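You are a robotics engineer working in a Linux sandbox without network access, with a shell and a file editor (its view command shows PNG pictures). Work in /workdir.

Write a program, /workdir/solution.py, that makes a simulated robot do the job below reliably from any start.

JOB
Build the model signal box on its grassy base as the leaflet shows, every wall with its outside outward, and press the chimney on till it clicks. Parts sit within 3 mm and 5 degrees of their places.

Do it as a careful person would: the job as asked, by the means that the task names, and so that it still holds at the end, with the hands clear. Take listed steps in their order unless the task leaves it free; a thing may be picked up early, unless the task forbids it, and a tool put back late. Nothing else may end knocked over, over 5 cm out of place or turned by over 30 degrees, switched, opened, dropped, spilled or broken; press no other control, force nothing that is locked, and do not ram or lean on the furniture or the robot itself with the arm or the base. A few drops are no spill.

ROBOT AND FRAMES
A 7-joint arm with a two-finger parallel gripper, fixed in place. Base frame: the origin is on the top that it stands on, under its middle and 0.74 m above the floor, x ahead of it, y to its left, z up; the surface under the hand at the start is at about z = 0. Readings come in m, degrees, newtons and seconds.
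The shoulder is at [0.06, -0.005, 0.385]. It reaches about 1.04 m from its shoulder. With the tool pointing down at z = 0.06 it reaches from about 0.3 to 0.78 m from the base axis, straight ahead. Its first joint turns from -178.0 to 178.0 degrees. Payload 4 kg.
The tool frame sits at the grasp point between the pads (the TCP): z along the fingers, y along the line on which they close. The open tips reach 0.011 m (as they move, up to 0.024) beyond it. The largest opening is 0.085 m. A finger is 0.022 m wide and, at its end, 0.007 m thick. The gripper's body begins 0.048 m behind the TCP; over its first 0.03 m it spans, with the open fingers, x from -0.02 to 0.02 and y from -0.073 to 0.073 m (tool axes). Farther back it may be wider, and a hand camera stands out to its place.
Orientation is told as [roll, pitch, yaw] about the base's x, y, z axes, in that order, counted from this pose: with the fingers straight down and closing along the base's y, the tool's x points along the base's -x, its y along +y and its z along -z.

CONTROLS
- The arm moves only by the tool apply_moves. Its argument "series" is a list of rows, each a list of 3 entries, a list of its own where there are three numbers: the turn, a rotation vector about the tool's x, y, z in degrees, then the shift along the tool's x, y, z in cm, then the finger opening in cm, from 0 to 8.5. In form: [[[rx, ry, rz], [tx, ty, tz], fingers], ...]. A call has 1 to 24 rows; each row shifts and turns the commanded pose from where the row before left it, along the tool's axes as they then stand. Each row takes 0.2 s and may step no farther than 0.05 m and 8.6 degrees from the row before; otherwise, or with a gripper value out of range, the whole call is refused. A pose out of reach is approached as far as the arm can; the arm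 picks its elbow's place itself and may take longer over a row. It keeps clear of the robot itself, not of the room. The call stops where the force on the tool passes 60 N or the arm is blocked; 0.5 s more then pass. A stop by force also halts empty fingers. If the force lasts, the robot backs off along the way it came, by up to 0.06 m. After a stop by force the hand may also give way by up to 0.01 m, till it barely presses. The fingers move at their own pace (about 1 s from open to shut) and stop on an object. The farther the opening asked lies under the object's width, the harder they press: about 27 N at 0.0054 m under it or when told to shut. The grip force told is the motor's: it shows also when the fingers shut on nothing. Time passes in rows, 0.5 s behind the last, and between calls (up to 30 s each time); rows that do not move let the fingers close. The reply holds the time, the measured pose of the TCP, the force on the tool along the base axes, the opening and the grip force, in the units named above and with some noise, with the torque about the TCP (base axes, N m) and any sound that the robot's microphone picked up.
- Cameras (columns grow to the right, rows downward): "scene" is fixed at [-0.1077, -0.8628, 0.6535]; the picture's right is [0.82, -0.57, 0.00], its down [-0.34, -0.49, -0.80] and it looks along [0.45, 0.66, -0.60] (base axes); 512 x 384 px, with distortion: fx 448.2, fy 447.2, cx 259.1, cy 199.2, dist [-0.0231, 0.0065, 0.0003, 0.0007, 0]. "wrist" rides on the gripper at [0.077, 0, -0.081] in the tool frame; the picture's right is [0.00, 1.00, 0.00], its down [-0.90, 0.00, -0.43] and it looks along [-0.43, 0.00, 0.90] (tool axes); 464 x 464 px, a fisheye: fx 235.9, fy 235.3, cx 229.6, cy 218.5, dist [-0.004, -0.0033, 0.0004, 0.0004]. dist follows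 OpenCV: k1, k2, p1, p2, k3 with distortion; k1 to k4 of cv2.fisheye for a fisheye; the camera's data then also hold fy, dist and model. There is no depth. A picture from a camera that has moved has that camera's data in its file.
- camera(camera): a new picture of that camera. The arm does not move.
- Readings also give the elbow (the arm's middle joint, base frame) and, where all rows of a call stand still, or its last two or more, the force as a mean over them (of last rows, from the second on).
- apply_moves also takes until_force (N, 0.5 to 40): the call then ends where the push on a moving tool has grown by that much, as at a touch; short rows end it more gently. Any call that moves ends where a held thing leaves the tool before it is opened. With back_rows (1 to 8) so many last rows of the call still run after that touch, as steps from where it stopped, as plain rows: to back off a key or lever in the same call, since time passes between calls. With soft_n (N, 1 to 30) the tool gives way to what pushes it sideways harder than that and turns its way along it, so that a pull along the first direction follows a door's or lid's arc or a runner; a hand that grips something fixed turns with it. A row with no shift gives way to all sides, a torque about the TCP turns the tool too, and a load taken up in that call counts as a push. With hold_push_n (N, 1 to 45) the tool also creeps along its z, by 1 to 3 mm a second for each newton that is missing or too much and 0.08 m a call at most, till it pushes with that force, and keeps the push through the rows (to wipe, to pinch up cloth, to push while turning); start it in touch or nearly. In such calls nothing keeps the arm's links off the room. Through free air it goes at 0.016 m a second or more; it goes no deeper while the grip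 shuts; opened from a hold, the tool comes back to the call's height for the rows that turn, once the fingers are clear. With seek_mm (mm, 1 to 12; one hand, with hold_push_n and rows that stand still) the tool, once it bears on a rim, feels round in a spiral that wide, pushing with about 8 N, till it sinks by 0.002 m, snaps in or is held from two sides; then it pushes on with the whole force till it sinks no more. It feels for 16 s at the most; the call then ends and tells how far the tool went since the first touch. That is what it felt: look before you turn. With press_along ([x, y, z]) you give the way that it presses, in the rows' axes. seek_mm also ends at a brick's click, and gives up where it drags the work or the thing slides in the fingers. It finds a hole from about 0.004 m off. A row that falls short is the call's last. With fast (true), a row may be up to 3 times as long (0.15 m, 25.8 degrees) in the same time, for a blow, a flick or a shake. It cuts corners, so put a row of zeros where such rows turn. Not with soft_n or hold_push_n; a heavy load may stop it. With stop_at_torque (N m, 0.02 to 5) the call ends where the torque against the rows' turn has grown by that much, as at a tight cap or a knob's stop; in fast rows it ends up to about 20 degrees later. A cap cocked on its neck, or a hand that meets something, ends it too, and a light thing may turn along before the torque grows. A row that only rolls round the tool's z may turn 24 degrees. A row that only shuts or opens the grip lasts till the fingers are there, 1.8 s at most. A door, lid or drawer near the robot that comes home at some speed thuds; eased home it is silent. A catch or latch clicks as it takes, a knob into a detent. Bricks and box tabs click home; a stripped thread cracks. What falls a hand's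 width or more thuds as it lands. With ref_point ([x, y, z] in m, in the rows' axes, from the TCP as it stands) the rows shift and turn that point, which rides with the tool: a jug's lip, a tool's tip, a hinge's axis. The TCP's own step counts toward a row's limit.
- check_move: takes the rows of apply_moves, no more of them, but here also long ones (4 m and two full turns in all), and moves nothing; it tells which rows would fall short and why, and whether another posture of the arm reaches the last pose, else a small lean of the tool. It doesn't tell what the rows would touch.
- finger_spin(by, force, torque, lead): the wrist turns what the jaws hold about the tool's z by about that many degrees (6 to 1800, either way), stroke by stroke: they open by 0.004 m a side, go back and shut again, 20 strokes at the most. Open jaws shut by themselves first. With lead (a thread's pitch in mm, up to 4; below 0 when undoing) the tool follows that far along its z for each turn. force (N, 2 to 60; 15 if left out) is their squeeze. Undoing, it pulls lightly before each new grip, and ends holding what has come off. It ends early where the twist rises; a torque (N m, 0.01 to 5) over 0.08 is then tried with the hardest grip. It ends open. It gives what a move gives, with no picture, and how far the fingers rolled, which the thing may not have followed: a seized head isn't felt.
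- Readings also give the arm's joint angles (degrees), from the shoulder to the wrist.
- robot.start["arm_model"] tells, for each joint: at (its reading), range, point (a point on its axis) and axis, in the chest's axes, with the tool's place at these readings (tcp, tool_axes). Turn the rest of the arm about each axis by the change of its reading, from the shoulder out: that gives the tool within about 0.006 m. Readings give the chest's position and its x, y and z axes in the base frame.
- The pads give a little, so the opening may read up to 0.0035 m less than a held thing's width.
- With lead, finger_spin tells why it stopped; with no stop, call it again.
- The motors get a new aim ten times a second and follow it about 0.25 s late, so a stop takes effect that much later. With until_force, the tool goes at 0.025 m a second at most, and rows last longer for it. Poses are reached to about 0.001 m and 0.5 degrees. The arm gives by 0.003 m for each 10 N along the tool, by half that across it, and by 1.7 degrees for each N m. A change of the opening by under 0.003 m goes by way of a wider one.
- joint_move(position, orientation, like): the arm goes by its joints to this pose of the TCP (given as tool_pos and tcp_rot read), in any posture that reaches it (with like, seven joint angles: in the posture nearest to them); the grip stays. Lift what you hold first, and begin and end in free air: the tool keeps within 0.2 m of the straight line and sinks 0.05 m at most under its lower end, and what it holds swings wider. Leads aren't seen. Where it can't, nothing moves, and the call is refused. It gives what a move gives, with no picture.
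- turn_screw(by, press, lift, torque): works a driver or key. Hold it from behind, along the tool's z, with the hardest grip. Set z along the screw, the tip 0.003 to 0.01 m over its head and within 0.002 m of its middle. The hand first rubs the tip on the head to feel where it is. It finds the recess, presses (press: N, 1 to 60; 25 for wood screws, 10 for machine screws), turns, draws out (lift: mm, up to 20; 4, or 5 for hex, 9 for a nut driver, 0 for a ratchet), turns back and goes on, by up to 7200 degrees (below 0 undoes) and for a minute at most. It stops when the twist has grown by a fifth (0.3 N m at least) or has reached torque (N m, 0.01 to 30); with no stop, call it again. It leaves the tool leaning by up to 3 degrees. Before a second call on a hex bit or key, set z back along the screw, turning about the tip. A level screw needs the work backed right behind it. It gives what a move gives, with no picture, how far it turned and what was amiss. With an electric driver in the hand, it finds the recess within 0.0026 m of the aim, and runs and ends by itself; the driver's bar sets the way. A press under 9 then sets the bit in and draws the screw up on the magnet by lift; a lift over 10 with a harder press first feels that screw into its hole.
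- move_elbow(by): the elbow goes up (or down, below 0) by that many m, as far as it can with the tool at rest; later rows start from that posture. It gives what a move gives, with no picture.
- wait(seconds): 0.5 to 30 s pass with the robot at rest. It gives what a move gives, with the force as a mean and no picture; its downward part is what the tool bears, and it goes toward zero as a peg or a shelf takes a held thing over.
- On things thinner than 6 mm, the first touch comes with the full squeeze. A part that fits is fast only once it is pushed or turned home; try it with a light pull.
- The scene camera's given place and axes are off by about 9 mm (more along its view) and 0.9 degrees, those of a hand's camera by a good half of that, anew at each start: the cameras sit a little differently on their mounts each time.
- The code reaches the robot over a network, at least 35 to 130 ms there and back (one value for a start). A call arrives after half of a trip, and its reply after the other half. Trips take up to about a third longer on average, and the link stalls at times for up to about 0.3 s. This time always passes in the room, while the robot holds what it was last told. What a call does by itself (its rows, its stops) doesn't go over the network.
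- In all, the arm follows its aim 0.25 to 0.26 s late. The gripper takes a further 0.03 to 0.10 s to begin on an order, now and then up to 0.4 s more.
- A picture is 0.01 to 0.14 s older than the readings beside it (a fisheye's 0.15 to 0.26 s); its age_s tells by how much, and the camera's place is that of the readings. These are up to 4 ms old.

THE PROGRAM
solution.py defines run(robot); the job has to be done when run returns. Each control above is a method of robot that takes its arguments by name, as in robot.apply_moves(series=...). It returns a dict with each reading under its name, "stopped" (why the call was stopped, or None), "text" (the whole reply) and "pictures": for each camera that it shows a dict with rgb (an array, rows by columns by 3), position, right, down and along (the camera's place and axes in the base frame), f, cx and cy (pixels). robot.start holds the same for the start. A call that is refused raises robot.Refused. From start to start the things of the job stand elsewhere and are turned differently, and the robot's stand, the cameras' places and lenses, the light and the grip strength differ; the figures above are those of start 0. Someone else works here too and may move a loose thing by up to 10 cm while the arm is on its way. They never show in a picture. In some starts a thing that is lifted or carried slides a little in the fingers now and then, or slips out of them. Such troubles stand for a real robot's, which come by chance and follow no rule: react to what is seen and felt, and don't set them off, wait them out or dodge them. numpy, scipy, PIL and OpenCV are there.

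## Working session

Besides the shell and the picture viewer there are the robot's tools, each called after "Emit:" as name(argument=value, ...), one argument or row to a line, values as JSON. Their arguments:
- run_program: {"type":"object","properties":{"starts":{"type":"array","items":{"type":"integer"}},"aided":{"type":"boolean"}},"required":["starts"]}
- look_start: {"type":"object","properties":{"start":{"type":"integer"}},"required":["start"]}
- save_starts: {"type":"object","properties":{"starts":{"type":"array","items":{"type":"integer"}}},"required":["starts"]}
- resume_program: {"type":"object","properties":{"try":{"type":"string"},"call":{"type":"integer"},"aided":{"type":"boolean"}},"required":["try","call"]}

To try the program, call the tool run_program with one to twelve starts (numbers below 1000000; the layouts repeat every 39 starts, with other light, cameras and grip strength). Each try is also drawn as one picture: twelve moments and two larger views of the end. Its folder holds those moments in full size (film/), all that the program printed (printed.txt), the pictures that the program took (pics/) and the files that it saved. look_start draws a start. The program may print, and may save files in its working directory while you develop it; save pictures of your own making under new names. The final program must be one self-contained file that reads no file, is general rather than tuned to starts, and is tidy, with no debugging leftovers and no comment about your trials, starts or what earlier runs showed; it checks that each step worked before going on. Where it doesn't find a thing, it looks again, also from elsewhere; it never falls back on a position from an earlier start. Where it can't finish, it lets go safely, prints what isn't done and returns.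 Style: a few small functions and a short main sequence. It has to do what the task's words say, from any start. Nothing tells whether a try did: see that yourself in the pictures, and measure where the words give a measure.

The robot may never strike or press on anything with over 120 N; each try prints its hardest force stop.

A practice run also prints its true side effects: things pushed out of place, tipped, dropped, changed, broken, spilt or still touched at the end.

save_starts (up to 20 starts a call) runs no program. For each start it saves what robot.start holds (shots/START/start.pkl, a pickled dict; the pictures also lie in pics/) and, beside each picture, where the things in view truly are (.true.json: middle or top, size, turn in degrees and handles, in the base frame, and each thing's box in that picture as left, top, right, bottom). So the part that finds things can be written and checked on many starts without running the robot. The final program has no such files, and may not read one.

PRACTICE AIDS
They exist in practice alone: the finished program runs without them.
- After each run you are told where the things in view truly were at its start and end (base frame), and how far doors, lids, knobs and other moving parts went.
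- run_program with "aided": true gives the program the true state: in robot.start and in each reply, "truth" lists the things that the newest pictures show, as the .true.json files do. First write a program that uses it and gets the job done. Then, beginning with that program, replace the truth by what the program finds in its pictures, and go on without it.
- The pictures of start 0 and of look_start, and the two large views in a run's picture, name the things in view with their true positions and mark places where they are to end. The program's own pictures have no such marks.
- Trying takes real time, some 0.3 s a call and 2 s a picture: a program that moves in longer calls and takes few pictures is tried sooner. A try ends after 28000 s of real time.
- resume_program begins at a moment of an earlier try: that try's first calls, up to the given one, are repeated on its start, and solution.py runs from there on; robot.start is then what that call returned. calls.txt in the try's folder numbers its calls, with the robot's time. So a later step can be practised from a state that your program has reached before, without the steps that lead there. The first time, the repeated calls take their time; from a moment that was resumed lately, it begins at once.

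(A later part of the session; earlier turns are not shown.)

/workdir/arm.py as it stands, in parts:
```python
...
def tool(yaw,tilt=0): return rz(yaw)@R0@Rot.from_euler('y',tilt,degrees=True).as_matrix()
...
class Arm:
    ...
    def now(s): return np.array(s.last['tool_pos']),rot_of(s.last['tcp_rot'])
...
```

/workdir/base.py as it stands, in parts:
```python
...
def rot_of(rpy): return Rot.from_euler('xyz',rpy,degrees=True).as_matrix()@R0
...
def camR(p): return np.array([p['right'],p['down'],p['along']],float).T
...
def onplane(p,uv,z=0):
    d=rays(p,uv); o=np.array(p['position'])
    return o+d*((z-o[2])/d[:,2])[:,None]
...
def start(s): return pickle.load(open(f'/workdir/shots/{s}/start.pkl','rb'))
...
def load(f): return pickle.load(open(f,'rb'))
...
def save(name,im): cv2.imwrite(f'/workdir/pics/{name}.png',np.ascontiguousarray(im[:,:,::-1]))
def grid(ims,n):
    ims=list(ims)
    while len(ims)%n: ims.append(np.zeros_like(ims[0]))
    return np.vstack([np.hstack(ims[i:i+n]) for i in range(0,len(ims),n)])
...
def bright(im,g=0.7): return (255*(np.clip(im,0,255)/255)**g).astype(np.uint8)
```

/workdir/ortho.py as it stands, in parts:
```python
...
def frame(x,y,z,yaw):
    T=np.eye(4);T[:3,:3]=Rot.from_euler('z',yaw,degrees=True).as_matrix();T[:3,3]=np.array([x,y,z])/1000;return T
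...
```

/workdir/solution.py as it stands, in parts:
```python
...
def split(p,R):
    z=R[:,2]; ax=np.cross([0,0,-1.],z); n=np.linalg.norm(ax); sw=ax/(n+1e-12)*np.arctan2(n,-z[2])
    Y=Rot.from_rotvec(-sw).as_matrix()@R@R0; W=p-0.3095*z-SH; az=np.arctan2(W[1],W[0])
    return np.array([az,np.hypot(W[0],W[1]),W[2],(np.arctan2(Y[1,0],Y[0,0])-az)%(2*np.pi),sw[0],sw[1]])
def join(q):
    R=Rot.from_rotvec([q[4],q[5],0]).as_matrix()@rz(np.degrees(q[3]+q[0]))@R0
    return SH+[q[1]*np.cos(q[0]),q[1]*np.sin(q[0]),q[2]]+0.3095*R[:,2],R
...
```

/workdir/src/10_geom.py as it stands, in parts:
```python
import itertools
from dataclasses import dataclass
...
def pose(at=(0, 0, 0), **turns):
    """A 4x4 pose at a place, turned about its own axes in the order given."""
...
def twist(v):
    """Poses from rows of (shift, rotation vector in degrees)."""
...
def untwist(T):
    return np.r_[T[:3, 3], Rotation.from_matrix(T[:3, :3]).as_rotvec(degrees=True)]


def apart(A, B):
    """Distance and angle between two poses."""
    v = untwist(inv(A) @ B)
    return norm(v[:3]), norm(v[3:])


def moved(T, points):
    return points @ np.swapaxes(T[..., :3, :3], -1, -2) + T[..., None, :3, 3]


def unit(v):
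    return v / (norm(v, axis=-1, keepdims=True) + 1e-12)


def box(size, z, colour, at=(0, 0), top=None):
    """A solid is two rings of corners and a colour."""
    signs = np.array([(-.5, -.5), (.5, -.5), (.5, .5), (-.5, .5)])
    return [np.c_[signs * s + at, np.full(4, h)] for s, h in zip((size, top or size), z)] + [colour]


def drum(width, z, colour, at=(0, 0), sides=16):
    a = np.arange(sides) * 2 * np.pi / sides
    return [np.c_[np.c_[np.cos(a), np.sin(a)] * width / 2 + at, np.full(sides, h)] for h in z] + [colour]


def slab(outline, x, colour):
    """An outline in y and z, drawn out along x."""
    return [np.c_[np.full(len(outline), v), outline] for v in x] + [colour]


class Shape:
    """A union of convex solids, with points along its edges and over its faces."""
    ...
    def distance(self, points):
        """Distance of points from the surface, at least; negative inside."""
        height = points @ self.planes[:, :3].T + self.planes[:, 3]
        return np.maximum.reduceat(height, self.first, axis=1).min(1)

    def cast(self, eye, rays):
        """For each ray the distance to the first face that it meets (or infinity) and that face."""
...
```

View /workdir/pics/a.png

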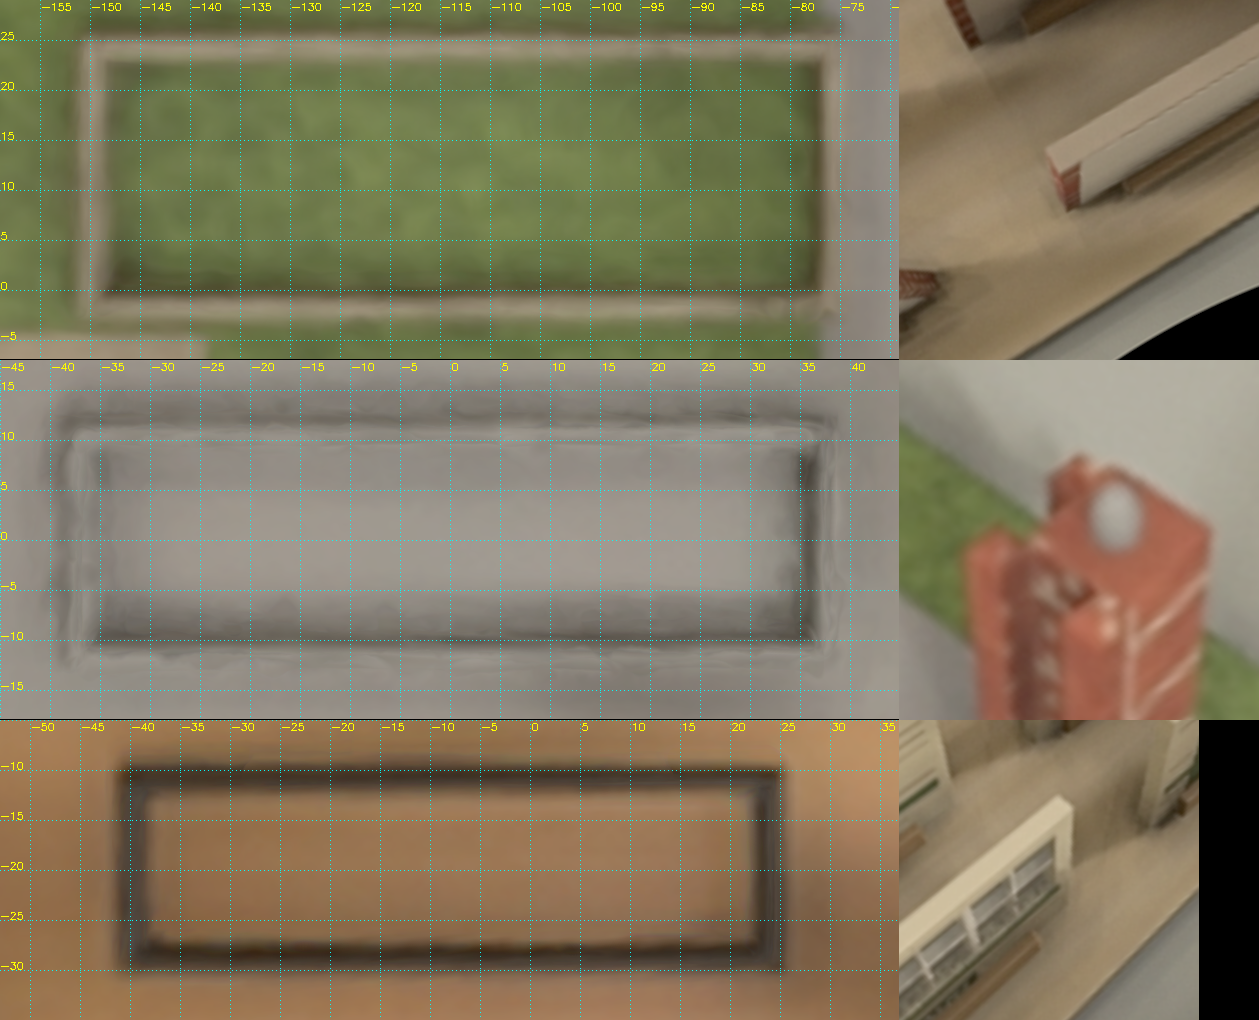

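```bash
cd /workdir; export OMP_NUM_THREADS=1
cat > src/20_models.py <<'E'


# ---------------------------------------------------------------- the kit and the robot

# Each colour as the mean and the spread of (brightness, red - green, blue - green), in logs, against the table.
COLOURS = {k: ((0, 0, 0), (1, 1, 1)) for k in 'table board grass slab path brick stone wood green desk paper black blue steel slate cream pot red yellow sheet hand plaster'.split()}
COLOUR_NAMES = list(COLOURS)


def posts(z, colour):
    """The four slotted corner posts of a storey."""
    pieces = [((10.3, 10.3), (66.85, 43.85)), ((3.7, 3.8), (59.85, 47.1)),
              ((3.8, 3.7), (70.1, 36.85)), ((3.8, 3.8), (59.9, 36.9))]
    return [box(size, z, colour, np.multiply(at, corner)) for size, at in pieces for corner in CORNERS]


def rim(size, z, colour, at):
    (x, y), (length, width) = at, size
    return ([box((length + 4, 2), z, colour, (x, y + s * (width + 2) / 2)) for s in (-1, 1)]
            + [box((2, width), z, colour, (x + s * (length + 2) / 2, y)) for s in (-1, 1)])


def steps():
    ends = [-35 + 5.83 * i for i in range(10)] + [35]
    return [box((b - a, 22), z, colour, ((a + b) / 2, 0)) for i, (a, b) in enumerate(zip(ends, ends[1:]), 1)
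            for z, colour in (((0, 6.2 * i - .8), 'brick'), ((6.2 * i - .8, 6.2 * i), 'stone'))]


def wall(length, brick):
    """A wall whose outside faces -y."""
    if not brick:
        return Shape([box((length, 5), (0, 50), 'cream')])
    return Shape([box((length, 4.8), (0, 55.8), 'brick', (0, -.1)), box((length, .2), (0, 55.8), 'plaster', (0, 2.4)),
                  box((length, 5), (55.8, 56), 'plaster')])


CORNERS = list(itertools.product((-1, 1), repeat=2))
RACK_SLOTS = {'plain short wall': (68, 26), 'plain long wall': (-68, 78), 'brick door wall': (68, 78),
              'windowed wall': (-68, 26), 'boarded door wall': (68, -78), 'long boarded wall': (-68, -26),
              'short glazed wall': (68, -26), 'long glazed wall': (-68, -78)}
SHAPES = {name: wall(122 if x < 0 else 76, y > 0) for name, (x, y) in RACK_SLOTS.items()}
SHAPES.update({
    'base': Shape([box((259, 149), (0, 17.8), 'grass', (-35.7, 0)), box((154, 108), (17.8, 18), 'slab'),
                   box((23.8, 68.5), (17.8, 18), 'path', (-150.9, -38.8)), *posts((18, 74), 'brick'),
                   *rim((71.6, 19.6), (18, 20.5), 'slab', (0, 0)), *rim((71.6, 23.6), (18, 20.5), 'path', (-113, 11.2)),
                   *[drum(4, (74, 78.5), 'stone', (67 * a, 44 * b), 6) for a, b in CORNERS]], 5),
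    'floor': Shape([box((146, 100), (0, 6), 'wood'), box((36, 14), (6, 27), 'desk', (-6, 13)),
                    box((16, 9), (27, 27.3), 'paper', (-6, 13)), *posts((6, 56), 'green'),
                    *rim((61.6, 15.6), (6, 8.5), 'black', (-8, -20)), drum(4, (6, 11), 'black', (38, 18), 6)], 4),
    'roof': Shape([box((146, 100), (0, 8.8), 'slate'), box((162, 116), (8.8, 9), 'slate'),
                   box((162, 116), (9, 30), 'slate', top=(56, 12)), box((40, 13.5), (27, 47), 'cream'),
                   box((41.8, 14.5), (47, 48), 'stone'), box((16, 16), (12, 25), 'stone', (42, 32)),
                   drum(5, (25, 31), 'stone', (42, 32), 6)], 4),
    'staircase': Shape(steps()),
    'locking frame': Shape([box((70, 17.8), (0, 26), 'blue')]
                           + [box((2, 18.2), (2, 26.2), 'steel', (10.8 * (i - 2.5), 0)) for i in range(6)], 2.5),
    'lever frame': Shape([box((60, 13.8), (0, 14.2), 'black')]
                         + [drum(2.6, (14.2, 27), colour, (10 * (i - 2.5), 0), 6)
                            for i, colour in enumerate('red red black blue black yellow'.split())], 2),
    'stove': Shape([drum(14.8, (0, 22), 'black'), drum(16, (22, 24), 'black'), drum(3.7, (24, 36), 'black', sides=8)], 2),
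    'chimney': Shape([box((14, 14), (0, 26), 'brick'), box((16, 16), (26, 28), 'stone'), drum(7, (28, 35), 'pot')], 2),
    'rack': Shape([box((268, 212), (0, 6), 'board', (-12, 0))]
                  + [box((98 if x < 0 else 60, 3), (6, 14), 'wood', (x, y + s * 4.7))
                     for x, y in RACK_SLOTS.values() for s in (-1, 1)], 8),
    'board': Shape([box((260, 302), (0, 6), 'board')], 10),
    'leaflet': Shape([slab([(-96, 0), (96, 0), (96, 3), (-94, 3)], (-210, 210), 'sheet'),
                      slab([(-96, 0), (-90, 0), (48, 262), (42, 265)], (-210, 210), 'sheet'),
                      slab([(-90, 0), (90, 0), (42, 250)], (-120, 120), 'sheet')], 15),
    'stand': Shape([box((230, 370), (70, 100), 'hand', (10, 15)), drum(240, (0, 70), 'table'),
                    drum(110, (100, 450), 'sheet', (60, 0))], 40),
})
SHOULDER = np.array([60., 0, 385])
WRIST = 309.5


def tip(opening):
    """How far the fingertips reach beyond the tool point."""
    return np.sqrt(57.5 ** 2 - (opening / 2 - 5.5) ** 2) - 33


@functools.cache
def hand(opening):
    """The fingers, the gripper's body, its camera and the wrist, in the tool frame."""
    y, z = opening / 2, tip(opening)
    swing = np.arcsin(37 / 57.5) - np.arcsin((y - 5.5) / 57.5) - .12
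    knee = np.array([30.6 + 31.7 * np.cos(swing), -83.5 + 31.7 * np.sin(swing)])
    links = [([(y, z), (y + 7, z), (y + 8, z - 37), (y, z - 37)], 11),
             ([(y + 4, z - 30), (y + 13, z - 27), (y + 32, z - 48), (y + 26, z - 58), (y + 2, z - 47)], 14),
             ([(y + 2, z - 41), (y + 13, z - 42), (20, -82), (7, -75)], 19.5),
             ([(y + 19, z - 47), (y + 32, z - 48), knee + (8, -5), (30, -90)], 14)]
    fingers = [slab(np.multiply(outline, (side, 1)), (-x, x), 'hand') for outline, x in links for side in (-1, 1)]
    body = [box((76, 86), (-100, -64), 'hand', top=(50, 70)), drum(94, (-WRIST - 45, -100), 'hand', sides=10),
            box((42, 96), (-165, -135), 'hand', (60, 0)), box((46, 44), (-130, -93), 'hand', (89, 0))]
    return Shape(fingers, 4), Shape(body, 10)
E
sed -i 's/^import itertools/import functools\nimport itertools/' src/10_geom.py
cat > src/30_view.py <<'E'


# ---------------------------------------------------------------- pictures

class View:
    """A picture of the hand camera. Its place is the tool's place times the mount, which all views share."""
    mount = np.eye(4)

    def __init__(self, picture, tool, opening):
        self.rgb, self.tool, self.opening = picture['rgb'], tool, opening
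        self.focal = np.array([picture['f'], picture['fy']])
        self.centre = np.array([picture['cx'], picture['cy']])
        self.bend = np.r_[picture['dist'][::-1], 1]

    @property
    def camera(self):
        return self.tool @ View.mount

    def lens(self, points):
        """Pixels of points that are given in the camera's frame."""
        off = np.hypot(points[..., 0], points[..., 1]) + 1e-6
        angle = np.arctan2(off, points[..., 2])
        return points[..., :2] * (angle * np.polyval(self.bend, angle ** 2) / off)[..., None] * self.focal + self.centre

    def project(self, points):
        return self.lens(moved(inv(self.camera), points))

    def rays(self, pixels):
        """Directions, in the base frame, in which these pixels look."""
        flat = (pixels - self.centre) / self.focal
        angle = bent = norm(flat, axis=-1, keepdims=True) + 1e-9
        for _ in range(3):
            angle = bent / np.polyval(self.bend, angle ** 2)
        return np.concatenate([flat / bent * np.sin(angle), np.cos(angle)], -1) @ self.camera[:3, :3].T

    def shows(self, pixels):
        """Which pixels lie in the picture and in its lit circle."""
        size = np.array(self.rgb.shape[1::-1])
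        return ((pixels > 2) & (pixels < size - 3)).all(-1) & (norm(pixels - self.centre, axis=-1) < 1.02 * self.focal[0])

    def trace(self, pixels, things):
        """Depth, colour and face normal of what these pixels should show of the things, the fingers and the table."""
        eye, rays = self.camera[:3, 3], self.rays(pixels)
        depth = eye[2] / np.maximum(-rays[:, 2], 1e-3)
        colour, normal = np.zeros(len(rays), int), np.tile([0., 0, 1], (len(rays), 1))
        for shape, T in [*things, (hand(self.opening)[0], self.tool), (PALM, self.tool)]:
            offset = moved(T, shape.middle[None])[0] - eye
            near = np.flatnonzero((rays @ offset > np.sqrt(max(offset @ offset - shape.radius ** 2, 0)))
                                  | (norm(offset) < shape.radius))
            if len(near):
                d, face = shape.cast(moved(inv(T), eye[None])[0], rays[near] @ T[:3, :3])
                hit = d < depth[near]
                near, face = near[hit], face[hit]
                depth[near], colour[near], normal[near] = d[hit], shape.colours[face], shape.planes[face, :3] @ T[:3, :3].T
        return depth, colour, normal
E
cat >> src/20_models.py <<'E'


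PALM = Shape([box((76, 86), (-100, -64), 'hand', top=(50, 70))], 20)
E
cat > build.sh <<'E'
#!/bin/bash
# build.sh [dev file]: solution.py from src/
cd /workdir; cat src/*.py $1 > solution.py
E
chmod +x build.sh
cat > lib.py <<'E'
import os; os.environ['OMP_NUM_THREADS']='1'; os.environ['OPENBLAS_NUM_THREADS']='1'
import glob,pickle,time,sys,json,re
exec(compile(''.join(open(f).read() for f in sorted(glob.glob('/workdir/src/*.py'))),'/workdir/_all.py','exec'))
open('/workdir/_all.py','w').write(''.join(open(f).read() for f in sorted(glob.glob('/workdir/src/*.py'))))
from base import load,save,grid,cat,bright,rot_of,camR,start,truth
np.set_printoptions(suppress=True,linewidth=200,precision=2)
cv2.setNumThreads(1)
def wire(view,things,im=None,z=2,col=(0,255,255)):
    im=bright(cv2.resize(view.rgb,None,fx=z,fy=z,interpolation=cv2.INTER_CUBIC)) if im is None else im
    for S,T in things:
        eye=moved(inv(T),view.camera[None,:3,3])[0]; P,tan,f,g=S.edges; up=S.planes[:,:3]@eye+S.planes[:,3]>0
        keep=(up[f]!=up[g])|(up[f]&((S.planes[f,:3]*S.planes[g,:3]).sum(1)<0.88)); P=P[keep]
        if not len(P): continue
        P=P[S.cast(eye,unit(P-eye))[0]>norm(P-eye,axis=1)-0.3]
        for u in (view.project(moved(T,P))+.5)*z-.5:
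            if np.abs(u).max()<5000: cv2.circle(im,tuple(np.round(u).astype(int)),0 if z<3 else 1,col,-1)
    return im
E
cat > t.py <<'E'
from lib import *
C=load('cal0.pkl')
def T_of(p): T=np.eye(4);T[:3,:3]=rot_of(p['tcp_rot']);T[:3,3]=np.array(p['tool_pos'])*1000;return T
def Cm(p): T=np.eye(4);T[:3,:3]=Rotation.from_matrix(camR(p)).as_matrix();T[:3,3]=p['position']*1000;return T
ms=[inv(T_of(p))@Cm(p) for p in C]; View.mount=ms[0]@twist(np.mean([untwist(inv(ms[0])@m) for m in ms],0)); print(View.mount, np.std([untwist(inv(ms[0])@m) for m in ms],0))
V=[View(p,T_of(p),85) for p in C]
t=time.time();hand(85);print(time.time()-t,[len(h.points) for h in hand(85)],{k:(len(s.points),len(s.planes)) for k,s in SHAPES.items()})
B=pose((301.76,-117.98,0),z=-85.98)@pose((35.65,0,0)); R=pose((285,168,0),z=-90)
W=[(SHAPES['base'],B),(SHAPES['rack'],R),(SHAPES['stand'],np.eye(4)),(SHAPES['leaflet'],pose((570,-120,0),z=-90)),(SHAPES['board'],pose((305,-408,0),z=-90))]+[(SHAPES[k],R@pose((*v,6))) for k,v in RACK_SLOTS.items()]
save('a',grid([wire(V[k],W+[(hand(85)[0],V[k].tool),(PALM,V[k].tool)],z=1.5) for k in (8,45,17,42)],2))
from base import onplane
print(onplane(start(0)['pictures']['scene'],[(214,78),(512,262),(50,118)]))
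E
python3 t.py
```

```text
[[  0.    -0.9   -0.43  70.17]
 [  1.     0.    -0.     0.29]
 [  0.01  -0.43   0.9  -76.64]
 [  0.     0.     0.     1.  ]] [0.21 0.2  0.15 0.06 0.06 0.04]
0.07252788543701172 [2356, 1274] {'plain short wall': (1124, 18), 'plain long wall': (1748, 18), 'brick door wall': (1124, 18), 'windowed wall': (1748, 18), 'boarded door wall': (992, 6), 'long boarded wall': (1552, 6), 'short glazed wall': (992, 6), 'long glazed wall': (1552, 6), 'base': (4864, 194), 'floor': (3307, 146), 'roof': (2951, 44), 'staircase': (1388, 120), 'locking frame': (1200, 42), 'lever frame': (1270, 54), 'stove': (520, 46), 'chimney': (604, 30), 'rack': (2424, 102), 'board': (1648, 6), 'leaflet': (2550, 17), 'stand': (348, 42)}
[[ 0.69  0.59  0.  ]
 [ 0.69 -0.62  0.  ]
 [ 0.08  0.6   0.  ]]
```

View /workdir/pics/a.png

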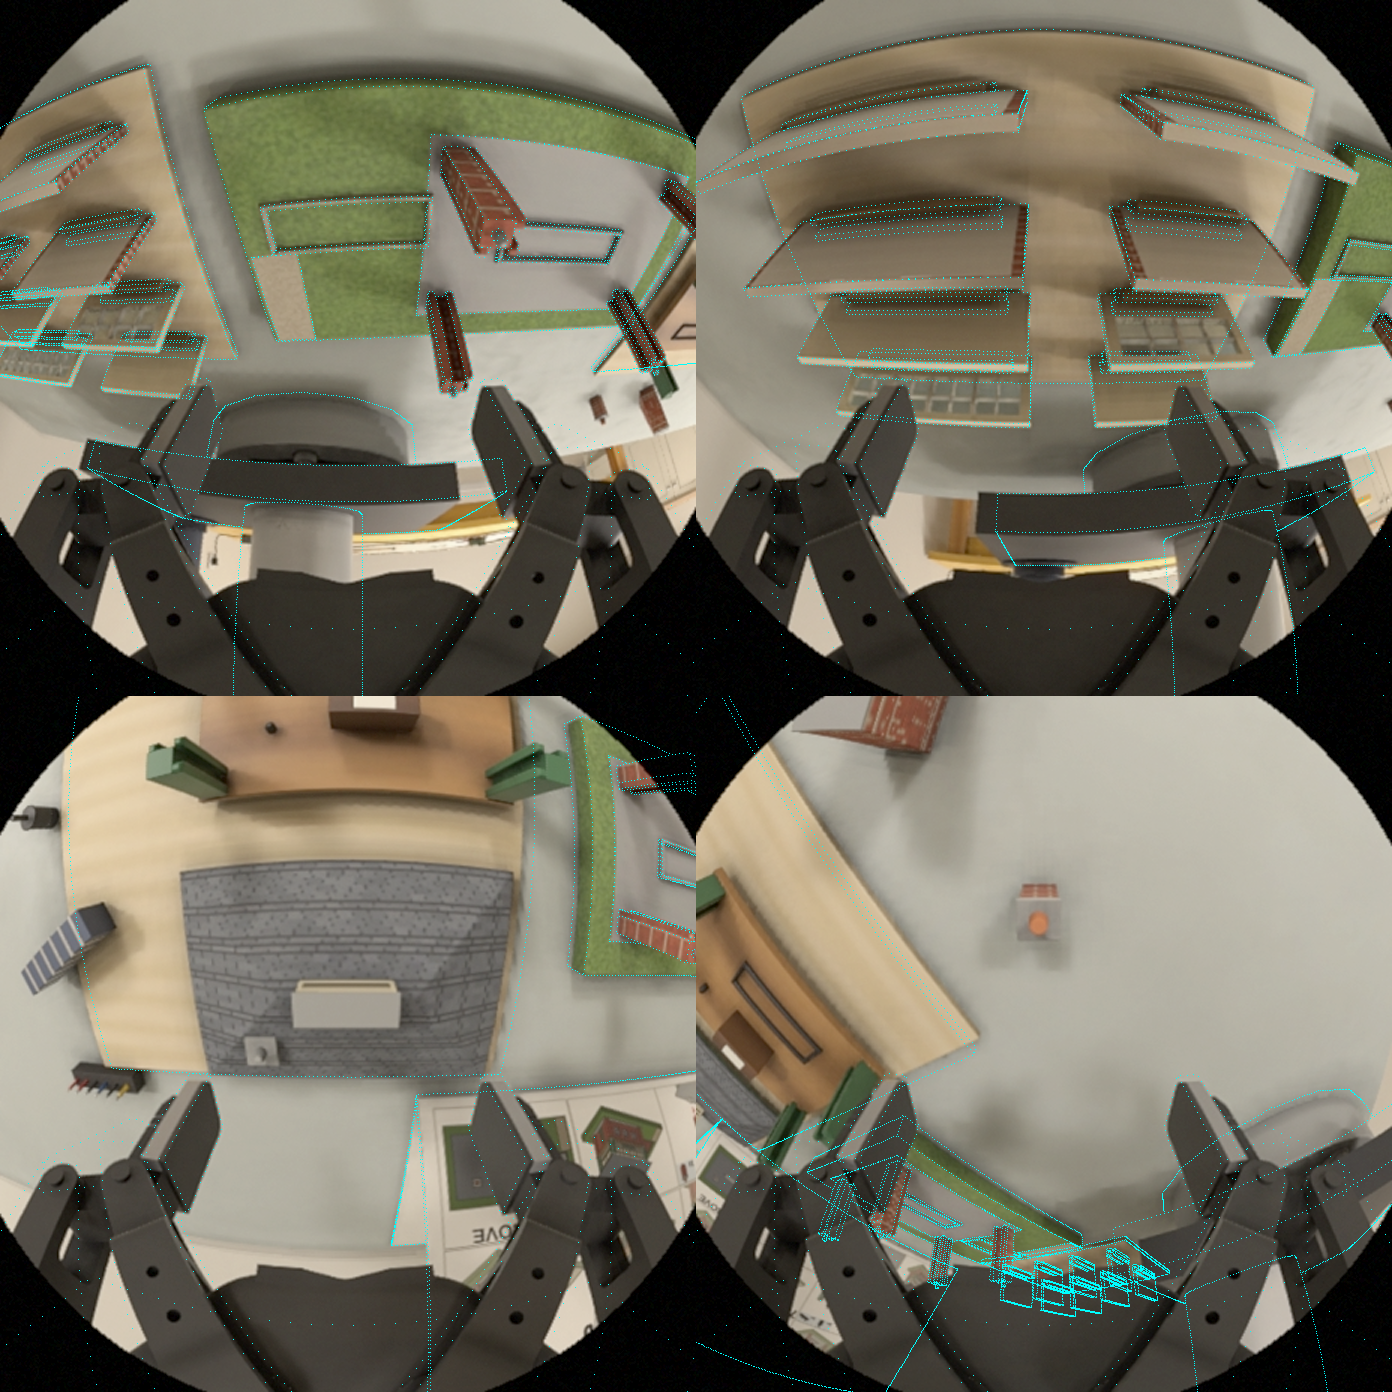

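```bash
cd /workdir
python3 - <<'E'
s=open('src/20_models.py').read()
s=s.replace("box((230, 370), (70, 100), 'hand', (10, 15))","box((226, 370), (70, 100), 'hand', (10, 33))")
s=s.replace("""    body = [box((76, 86), (-100, -64), 'hand', top=(50, 70)), drum(94, (-WRIST - 45, -100), 'hand', sides=10),
            box((42, 96), (-165, -135), 'hand', (60, 0)), box((46, 44), (-130, -93), 'hand', (89, 0))]
    return Shape(fingers, 4), Shape(body, 10)


PALM = Shape([box((76, 86), (-100, -64), 'hand', top=(50, 70))], 20)
""","""    return Shape(fingers + [box((62, 84), (-80, -49), 'hand', top=(40, 56))], 4)
""")
s=s.replace('''    """The fingers, the gripper's body, its camera and the wrist, in the tool frame."""''','''    """The fingers and the palm, in the tool frame."""''')
s=s.replace("WRIST = 309.5\n","""WRIST = 309.5
HAND_BODY = Shape([drum(90, (-WRIST - 45, -80), 'hand', sides=10), box((42, 96), (-165, -135), 'hand', (60, 0)),
                   box((48, 44), (-130, -80), 'hand', (88, 0))], 10)
""")
s=s.replace("""    'stand': Shape(""","""    'room': Shape([box((40, 1500), (0, 500), 'sheet', (20, -750)), box((900, 40), (0, 500), 'sheet', (-450, 20))], 40),
    'stand': Shape(""")
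s=s.replace("box((260, 302), (0, 6), 'board')","box((254, 300), (0, 6), 'board')")
open('src/20_models.py','w').write(s)
s=open('src/30_view.py').read()
s=s.replace("(hand(self.opening)[0], self.tool), (PALM, self.tool)]","(hand(self.opening), self.tool)]")
open('src/30_view.py','w').write(s)
E
cat > src/50_arm.py <<'E'


# ---------------------------------------------------------------- the arm

DOWN = pose(y=180)


class Trouble(Exception):
    """A step did not work."""


def raised(T, by):
    return pose((0, 0, by)) @ T


def polar(T):
    """A tool pose as the wrist's bearing, radius and height, the tool's yaw from that bearing, and its lean."""
    lean = unit(np.cross(DOWN[:3, 2], T[:3, 2])) * np.degrees(np.arccos(np.clip(-T[2, 2], -1, 1)))
    level = twist(np.r_[0, 0, 0, -lean]) @ T @ DOWN
    x, y, z = T[:3, 3] - WRIST * T[:3, 2] - SHOULDER
    bearing = np.degrees(np.arctan2(y, x))
    return np.array([bearing, np.hypot(x, y), z, (np.degrees(np.arctan2(level[1, 0], level[0, 0])) - bearing) % 360, *lean[:2]])


def from_polar(bearing, radius, z, yaw, *lean):
    wrist = pose(SHOULDER, z=bearing) @ (radius, 0, z, 1)
    return twist([*wrist[:3], *lean, 0]) @ pose(z=bearing + yaw) @ DOWN @ pose((0, 0, WRIST))


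def reachable(T):
    """Whether the elbow and the wrist joints allow this tool pose."""
    bearing, radius, z, yaw = polar(T)[:4]
    span = np.hypot(radius, z)
    if radius < 249 or span > 718 or not 12 < yaw < 348 or abs(bearing) > 125:
        return False
    droop = np.degrees(np.arccos((span ** 2 + 314.4 ** 2 - 420.8 ** 2) / (2 * 314.4 * span)) - np.arctan2(z, radius))
    return pose(z=bearing, y=droop)[:3, 0] @ T[:3, 2] > np.cos(np.radians(105))


def line(A, B, step=45):
    """Poses along the straight line from A to B."""
    v = untwist(inv(A) @ B)
    n = int(max(norm(v[:3]) / step, norm(v[3:]) / 8)) + 1
    return [A @ twist(v * i / n) for i in range(1, n + 1)]


def swing(A, B):
    """Poses from A to B round the robot, so that the wrist stays in reach and within its turning range."""
    a, b = polar(A), polar(B)
    for n in itertools.count(len(line(A, B))):
        path = [from_polar(*q) for q in np.linspace(a, b, n + 1)]
        if all(np.less(apart(P, Q), (48, 8.4)).all() for P, Q in zip(path, path[1:])):
            return path[1:]


def gap(points, things):
    """How near these points come to the things."""
    least = 50
    for shape, T in things:
        own = moved(inv(T), points)
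        own = own[((own > shape.corners.min(0) - least) & (own < shape.corners.max(0) + least)).all(1)]
        if len(own):
            least = min(least, shape.distance(own).min())
    return least


def clearance(T, opening, things, load=(), every=1):
    """How near the hand at T, and the points that it carries, come to the things and the table."""
    points = moved(T, np.vstack([hand(round(opening)).points[::every], hand(round(opening)).corners, *load]))
    body = moved(T, HAND_BODY.points[::every])
    return min(gap(points, things), points[:, 2].min(), gap(body, things) - 8, body[:, 2].min() - 8)


class Arm:
    """Moves the tool through poses and keeps the last readings."""

    def __init__(self, robot):
        self.robot = robot
        self.note(robot.start)
        self.aim, self.opening = self.tool, min(85, self.width)
        picture = robot.start['pictures']['wrist']
        axes = Rotation.from_matrix(np.c_[picture['right'], picture['down'], picture['along']]).as_rotvec(degrees=True)
        View.mount = inv(self.tool) @ twist([*np.multiply(picture['position'], 1000), *axes])

    def note(self, reply):
        roll, pitch, yaw = reply['tcp_rot']
        self.tool = pose(np.multiply(reply['tool_pos'], 1000), z=yaw, y=pitch, x=roll) @ DOWN
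        self.width, self.reply = reply['gripper_width'] * 1000, reply

    def follow(self, path, rest=0, **options):
        """Goes through the poses and rests for some rows. Tells whether nothing stopped it."""
        path = [self.aim, *path]
        path += path[-1:] * rest
        moves = [untwist(inv(A) @ B) for A, B in zip(path, path[1:])]
        rows = [[v[3:].tolist(), (v[:3] / 10).tolist(), self.opening / 10] for v in moves]
        for i in range(0, len(rows), 24):
            self.note(self.robot.apply_moves(series=rows[i:i + 24], **options))
            self.aim = path[min(i + 24, len(rows))]
            if self.reply['stopped'] or np.greater(apart(self.aim, self.tool), (12, 5)).any():
                self.aim = self.tool
                return False
        return True

    def corrected(self, T):
        """The aim that brings the tool itself to T, given how far it hangs off its aim now."""
        aim = T @ inv(self.tool) @ self.aim
        aim[:3, 3] = T[:3, 3] + self.aim[:3, 3] - self.tool[:3, 3]
        return aim

    def grip(self, opening):
        self.opening = float(np.clip(opening, 0, 85))
        self.follow([], rest=1)

    def travel(self, goal, things, load=()):
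        """Goes to the goal by the lowest way that is clear."""
        opening = max(self.width, self.opening)
        for height in range(0, 420, 40):
            up, over = (raised(T, max(0, height - T[2, 3])) for T in (self.aim, goal))
            path = swing(up, over)
            if all(clearance(T, opening, things, load, 4) > 14 for T in [up, *path]):
                break
        path = line(self.aim, up) + path + line(over, goal)
        path = [B for A, B in zip([self.aim] + path, path) if max(apart(A, B)) > .01]
        if not self.follow(path, rest=2):
            raise Trouble('the arm was stopped on its way')

    def look(self):
        return View(self.robot.camera(camera='wrist')['pictures']['wrist'], self.tool, round(max(self.width, 0)))


def viewpoints(point, distance, things):
    """Tool poses from which the camera sees a point from this distance, clear of the open fingers."""
    ray = pose(y=-18)[:3, 2]
    for yaw, lean in itertools.product(range(0, 360, 30), (0, -15, 15, -30, 30)):
        T = pose(point, z=yaw) @ DOWN @ pose(y=lean) @ pose(-View.mount[:3, 3] - distance * ray)
        if reachable(T) and clearance(T, 85, things, every=4) > 15:
            yield T


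SURVEY = [from_polar(bearing, 400, 245, 90, 0, 0) for bearing in (-70, -40, -10, 25, 60)]
E
cat > dev_common.py <<'E'


import pickle, time
TRUE_NAMES={'grassy kit base':'base','windowed long brick wall':'windowed wall','plain long brick wall':'plain long wall','plain short brick wall':'plain short wall','cabin floor':'floor','round stove':'stove','slate roof':'roof','brick staircase':'staircase','brick chimney':'chimney','signal box leaflet':'leaflet'}
def true_world(things):
    w={}
    for t in things:
        n=TRUE_NAMES.get(t['name'],t['name'])
        if n not in SHAPES: continue
        w[n]=pose(np.array(t['centre'])*1000,z=t['yaw'])@pose(-SHAPES[n].middle)
    return w
_look=Arm.look; _count=itertools.count()
def look(self):
    r=self.robot.camera(camera='wrist'); p=r['pictures']['wrist']
    v=View(p,self.tool,round(max(self.width,0))); v.number=next(_count)
    q={k:x for k,x in p.items() if k!='rgb'}; q['png']=cv2.imencode('.png',p['rgb'])[1]
    pickle.dump(dict(picture=q,tool=self.tool,opening=v.opening,mount=View.mount,truth=r.get('truth'),joints=self.reply['joint angles'],time=self.reply['time']),open(f'v{v.number:03d}.pkl','wb'))
    return v
Arm.look=look
E
cat dev_common.py > dev1.py; cat >> dev1.py <<'E'
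def run(robot):
    arm=Arm(robot); tr=robot.start['truth']
    tr=tr['things'] if isinstance(tr,dict) else tr
    W=true_world(tr); dy=W['plain long wall'][1,3]-236; dx=-50 if W['plain long wall'][0,3]<330 else 0
    W['leaflet']=pose((570+dx,-120+dy,0),z=-90); W['room']=pose((690+dx,590+dy,0)); W['stand']=np.eye(4)
    things=[(SHAPES[k],T) for k,T in W.items()]
    for T in SURVEY: arm.travel(T,things); arm.look()
    for name,d,n in [('windowed wall',210,1),('base',200,4),('floor',190,2),('roof',180,2),('staircase',170,2),('locking frame',150,2),('lever frame',150,2),('stove',150,2),('chimney',150,2)]:
        c=moved(W[name],SHAPES[name].middle[None])[0]; c=c if name!='base' else W[name][:3,3]+(0,0,30)
        opts=list(viewpoints(c,d,things)); done=[]
        for i in range(n):
            if not opts: print('no view',name); break
            T=min(opts,key=lambda T:norm(polar(T)[3:]-polar(arm.aim)[3:])*0.1-min([min(norm(moved(T,View.mount[None,:3,3])-D),120) for D in done]+[120]))
            done.append(moved(T,View.mount[None,:3,3]))
            try: arm.travel(T,things)
            except Trouble: print('TROUBLE',name,polar(T).round(),arm.reply['text']); arm.travel(raised(arm.tool,50),things)
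            arm.look(); j=arm.reply['joint angles']
            if abs(j[2])>60: print(name,polar(T).round(),j)
E
./build.sh dev1.py
```

```text
(no output)
```

Emit:
run_program(
  starts=[17,18,25,31],
  aided=true,
)

```text
start 17: the program ran to its end; ended at 63 s after 44 calls; force stops 0; side effects: none; picture: runs/008_start17/film.png
truly, at the start (base frame, m): grassy kit base middle [0.295, 0.08, 0.04], turned -90.0 degrees; windowed long brick wall middle [0.311, 0.436, 0.034], turned -90.0 degrees; plain long brick wall middle [0.363, 0.436, 0.034], turned -90.0 degrees; plain short brick wall middle [0.311, 0.3, 0.034], turned -90.0 degrees; brick door wall middle [0.363, 0.3, 0.034], turned -90.0 degrees; long glazed wall middle [0.207, 0.436, 0.031], turned -90.0 degrees; long boarded wall middle [0.259, 0.436, 0.031], turned -90.0 degrees; boarded door wall middle [0.207, 0.3, 0.031], turned -90.0 degrees; short glazed wall middle [0.259, 0.3, 0.031], turned -90.0 degrees; locking frame middle [0.164, -0.227, 0.019], turned 47.0 degrees; cabin floor middle [0.306, -0.175, 0.04], turned -34.0 degrees; lever frame middle [0.137, -0.097, 0.019], turned 30.0 degrees; round stove middle [0.423, -0.078, 0.018], turned -70.0 degrees; slate roof middle [0.534, -0.293, 0.024], turned 89.0 degrees; brick staircase middle [0.413, 0.006, 0.031], turned 85.0 degrees; brick chimney middle [0.359, -0.41, 0.018], turned -140.0 degrees
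truly, at the end (base frame, m): grassy kit base middle [0.295, 0.08, 0.04], turned -90.0 degrees; windowed long brick wall middle [0.311, 0.436, 0.034], turned -90.0 degrees; plain long brick wall middle [0.363, 0.436, 0.034], turned -90.0 degrees; plain short brick wall middle [0.311, 0.3, 0.034], turned -90.0 degrees; brick door wall middle [0.363, 0.3, 0.034], turned -90.0 degrees; long glazed wall middle [0.207, 0.436, 0.031], turned -90.0 degrees; long boarded wall middle [0.259, 0.436, 0.031], turned -90.0 degrees; boarded door wall middle [0.207, 0.3, 0.031], turned -90.0 degrees; short glazed wall middle [0.259, 0.3, 0.031], turned -90.0 degrees; locking frame middle [0.164, -0.227, 0.019], turned 47.0 degrees; cabin floor middle [0.338, -0.265, 0.038], turned -21.0 degrees; lever frame middle [0.137, -0.097, 0.019], turned 30.0 degrees; round stove middle [0.423, -0.078, 0.018], turned -70.0 degrees; slate roof middle [0.534, -0.293, 0.024], turned 89.0 degrees; brick staircase middle [0.413, 0.006, 0.031], turned 85.0 degrees; brick chimney middle [0.359, -0.41, 0.018], turned -140.0 degrees
no view lever frame

start 18: the program ran to its end; ended at 68 s after 48 calls; force stops 0; side effects: none; picture: runs/008_start18/film.png
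truly, at the start (base frame, m): grassy kit base middle [0.365, -0.013, 0.04], turned -94.0 degrees; windowed long brick wall middle [0.311, 0.336, 0.034], turned -90.0 degrees; plain long brick wall middle [0.363, 0.336, 0.034], turned -90.0 degrees; plain short brick wall middle [0.311, 0.2, 0.034], turned -90.0 degrees; brick door wall middle [0.363, 0.2, 0.034], turned -90.0 degrees; long glazed wall middle [0.207, 0.336, 0.031], turned -90.0 degrees; long boarded wall middle [0.259, 0.336, 0.031], turned -90.0 degrees; boarded door wall middle [0.207, 0.2, 0.031], turned -90.0 degrees; short glazed wall middle [0.259, 0.2, 0.031], turned -90.0 degrees; locking frame middle [0.091, -0.465, 0.013], turned 7.0 degrees; cabin floor middle [0.273, -0.301, 0.04], turned -160.0 degrees; lever frame middle [0.056, -0.25, 0.014], turned -44.0 degrees; round stove middle [0.069, -0.332, 0.018], turned -7.0 degrees; slate roof middle [0.474, -0.316, 0.029], turned 176.0 degrees; brick staircase middle [0.102, -0.287, 0.011], turned -61.0 degrees; brick chimney middle [0.324, -0.491, 0.018], turned -127.0 degrees
truly, at the end (base frame, m): grassy kit base middle [0.365, -0.013, 0.04], turned -94.0 degrees; windowed long brick wall middle [0.311, 0.336, 0.034], turned -90.0 degrees; plain long brick wall middle [0.363, 0.336, 0.034], turned -90.0 degrees; plain short brick wall middle [0.311, 0.2, 0.034], turned -90.0 degrees; brick door wall middle [0.363, 0.2, 0.034], turned -90.0 degrees; long boarded wall middle [0.259, 0.336, 0.031], turned -90.0 degrees; boarded door wall middle [0.207, 0.2, 0.031], turned -90.0 degrees; short glazed wall middle [0.259, 0.2, 0.031], turned -90.0 degrees; locking frame middle [0.091, -0.465, 0.013], turned 7.0 degrees; cabin floor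 middle [0.273, -0.301, 0.04], turned -160.0 degrees; lever frame middle [0.056, -0.25, 0.014], turned -44.0 degrees; round stove middle [0.069, -0.332, 0.018], turned -7.0 degrees; slate roof middle [0.474, -0.316, 0.029], turned 176.0 degrees; brick staircase middle [0.102, -0.287, 0.011], turned -61.0 degrees; brick chimney middle [0.324, -0.491, 0.018], turned -127.0 degrees; fittings board middle [0.3, -0.315, 0.007], turned -90.0 degrees

start 25: the program ran to its end; ended at 73 s after 49 calls; force stops 0; side effects: none; picture: runs/008_start25/film.png
truly, at the start (base frame, m): grassy kit base middle [0.304, -0.124, 0.04], turned -1.0 degrees; windowed long brick wall middle [0.301, 0.218, 0.034], turned -87.0 degrees; plain long brick wall middle [0.353, 0.221, 0.034], turned -87.0 degrees; plain short brick wall middle [0.308, 0.082, 0.034], turned -87.0 degrees; brick door wall middle [0.36, 0.085, 0.034], turned -87.0 degrees; long glazed wall middle [0.197, 0.212, 0.031], turned -87.0 degrees; long boarded wall middle [0.249, 0.215, 0.031], turned -87.0 degrees; boarded door wall middle [0.205, 0.076, 0.031], turned -87.0 degrees; short glazed wall middle [0.257, 0.079, 0.031], turned -87.0 degrees; locking frame middle [0.309, -0.557, 0.017], turned -151.0 degrees; cabin floor middle [0.252, -0.37, 0.041], turned -90.0 degrees; lever frame middle [0.209, -0.519, 0.02], turned -4.0 degrees; round stove middle [0.622, -0.466, 0.018], turned -23.0 degrees; slate roof middle [0.393, -0.375, 0.03], turned -90.0 degrees; brick staircase middle [0.161, -0.581, 0.031], turned -180.0 degrees; brick chimney middle [0.124, -0.504, 0.008], turned 170.0 degrees
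truly, at the end (base frame, m): grassy kit base middle [0.304, -0.124, 0.04], turned -1.0 degrees; windowed long brick wall middle [0.301, 0.218, 0.034], turned -87.0 degrees; plain short brick wall middle [0.308, 0.082, 0.034], turned -87.0 degrees; brick door wall middle [0.36, 0.085, 0.034], turned -87.0 degrees; long glazed wall middle [0.197, 0.212, 0.031], turned -87.0 degrees; long boarded wall middle [0.249, 0.215, 0.031], turned -87.0 degrees; boarded door wall middle [0.205, 0.076, 0.031], turned -87.0 degrees; short glazed wall middle [0.257, 0.079, 0.031], turned -87.0 degrees; locking frame middle [0.309, -0.557, 0.017], turned -151.0 degrees; cabin floor middle [0.252, -0.37, 0.041], turned -90.0 degrees; lever frame middle [0.209, -0.519, 0.02], turned -4.0 degrees; round stove middle [0.622, -0.466, 0.018], turned -23.0 degrees; slate roof middle [0.393, -0.375, 0.03], turned -90.0 degrees; brick staircase middle [0.161, -0.581, 0.031], turned -180.0 degrees; brick chimney middle [0.124, -0.504, 0.008], turned 170.0 degrees; fittings board middle [0.3, -0.415, 0.007], turned -90.0 degrees
floor [-79. 376.  46. 259.  -0. -15.] [-119.6, 58.0, -63.1, 118.5, 63.2, 39.4, 20.1]
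roof [-51. 497.  44. 261.  -0.   0.] [-83.8, 64.2, -61.1, 95.1, 63.7, 61.8, 32.1]
staircase [-91. 643.  16. 301.   7. -13.] [-111.8, 76.9, -60.7, 58.9, 47.2, 73.5, 94.6]

start 31: the program ran to its end; ended at 68 s after 48 calls; force stops 0; side effects: none; picture: runs/008_start31/film.png
truly, at the start (base frame, m): grassy kit base middle [0.296, 0.091, 0.04], turned 19.0 degrees; windowed long brick wall middle [0.311, 0.436, 0.034], turned -90.0 degrees; plain long brick wall middle [0.363, 0.436, 0.034], turned -90.0 degrees; plain short brick wall middle [0.311, 0.3, 0.034], turned -90.0 degrees; brick door wall middle [0.363, 0.3, 0.034], turned -90.0 degrees; long boarded wall middle [0.259, 0.436, 0.031], turned -90.0 degrees; boarded door wall middle [0.207, 0.3, 0.031], turned -90.0 degrees; short glazed wall middle [0.259, 0.3, 0.031], turned -90.0 degrees; locking frame middle [0.264, -0.372, 0.009], turned -16.0 degrees; cabin floor middle [0.252, -0.17, 0.041], turned -90.0 degrees; lever frame middle [0.469, -0.321, 0.018], turned 24.0 degrees; round stove middle [0.497, -0.195, 0.018], turned -29.0 degrees; slate roof middle [0.393, -0.175, 0.03], turned -90.0 degrees; brick staircase middle [0.139, -0.27, 0.037], turned 2.0 degrees; brick chimney middle [0.151, -0.219, 0.024], turned 89.0 degrees; signal box leaflet middle [0.57, 0.08, 0.133], turned -90.0 degrees
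truly, at the end (base frame, m): grassy kit base middle [0.296, 0.091, 0.04], turned 19.0 degrees; windowed long brick wall middle [0.311, 0.436, 0.034], turned -90.0 degrees; plain long brick wall middle [0.363, 0.436, 0.034], turned -90.0 degrees; plain short brick wall middle [0.311, 0.3, 0.034], turned -90.0 degrees; brick door wall middle [0.363, 0.3, 0.034], turned -90.0 degrees; short glazed wall middle [0.259, 0.3, 0.031], turned -90.0 degrees; locking frame middle [0.264, -0.372, 0.009], turned -16.0 degrees; cabin floor middle [0.252, -0.17, 0.041], turned -90.0 degrees; lever frame middle [0.469, -0.321, 0.018], turned 24.0 degrees; round stove middle [0.497, -0.195, 0.018], turned -29.0 degrees; slate roof middle [0.393, -0.175, 0.03], turned -90.0 degrees; brick staircase middle [0.139, -0.27, 0.037], turned 2.0 degrees; brick chimney middle [0.151, -0.219, 0.024], turned 89.0 degrees; fittings board middle [0.3, -0.215, 0.007], turned -90.0 degrees
```

```bash
ls /workdir/runs; ps aux | head -20
```

```text
002_start1
004_start0
005_start0
006_start0
007_start0
008_start17
008_start18
008_start25
008_start31
USER       PID %CPU %MEM    VSZ   RSS TTY      STAT START   TIME COMMAND
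root         1  0.3  0.3  68436 13396 ?        S<Ll 16:22   0:06 /process_api --firecracker-init --addr 0.0.0.0:2024 --max-ws-buffer-size 32768 --block-local-connections --log-vsock-port 5002 --control-vsock-port 5001 --listen-vsock-port 2024 --tcp-readiness-only --auth-required
root         2  0.0  0.0      0     0 ?        S    16:22   0:00 [kthreadd]
root         3  0.0  0.0      0     0 ?        S    16:22   0:00 [pool_workqueue_release]
root         4  0.0  0.0      0     0 ?        I<   16:22   0:00 [kworker/R-rcu_gp]
root         5  0.0  0.0      0     0 ?        I<   16:22   0:00 [kworker/R-sync_wq]
root         6  0.0  0.0      0     0 ?        I<   16:22   0:00 [kworker/R-kvfree_rcu_reclaim]
root         7  0.0  0.0      0     0 ?        I<   16:22   0:00 [kworker/R-slub_flushwq]
root         8  0.0  0.0      0     0 ?        I<   16:22   0:00 [kworker/R-netns]
root         9  0.0  0.0      0     0 ?        I    16:22   0:00 [kworker/0:0-cgroup_pidlist_destroy]
root        10  0.0  0.0      0     0 ?        I<   16:22   0:00 [kworker/0:0H-events_highpri]
root        11  0.0  0.0      0     0 ?        I    16:22   0:00 [kworker/0:1-virtio_vsock]
root        12  0.0  0.0      0     0 ?        I    16:22   0:00 [kworker/u8:0-events_unbound]
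root        13  0.0  0.0      0     0 ?        I<   16:22   0:00 [kworker/R-mm_percpu_wq]
root        14  0.0  0.0      0     0 ?        S    16:22   0:00 [ksoftirqd/0]
root        15  0.0  0.0      0     0 ?        I    16:22   0:00 [rcu_preempt]
root        16  0.0  0.0      0     0 ?        S    16:22   0:00 [rcu_exp_par_gp_kthread_worker/0]
root        17  0.0  0.0      0     0 ?        S    16:22   0:00 [rcu_exp_gp_kthread_worker]
root        18  0.0  0.0      0     0 ?        S    16:22   0:00 [migration/0]
root        19  0.0  0.0      0     0 ?        I<   16:22   0:00 [kworker/R-vmap_drain]
```

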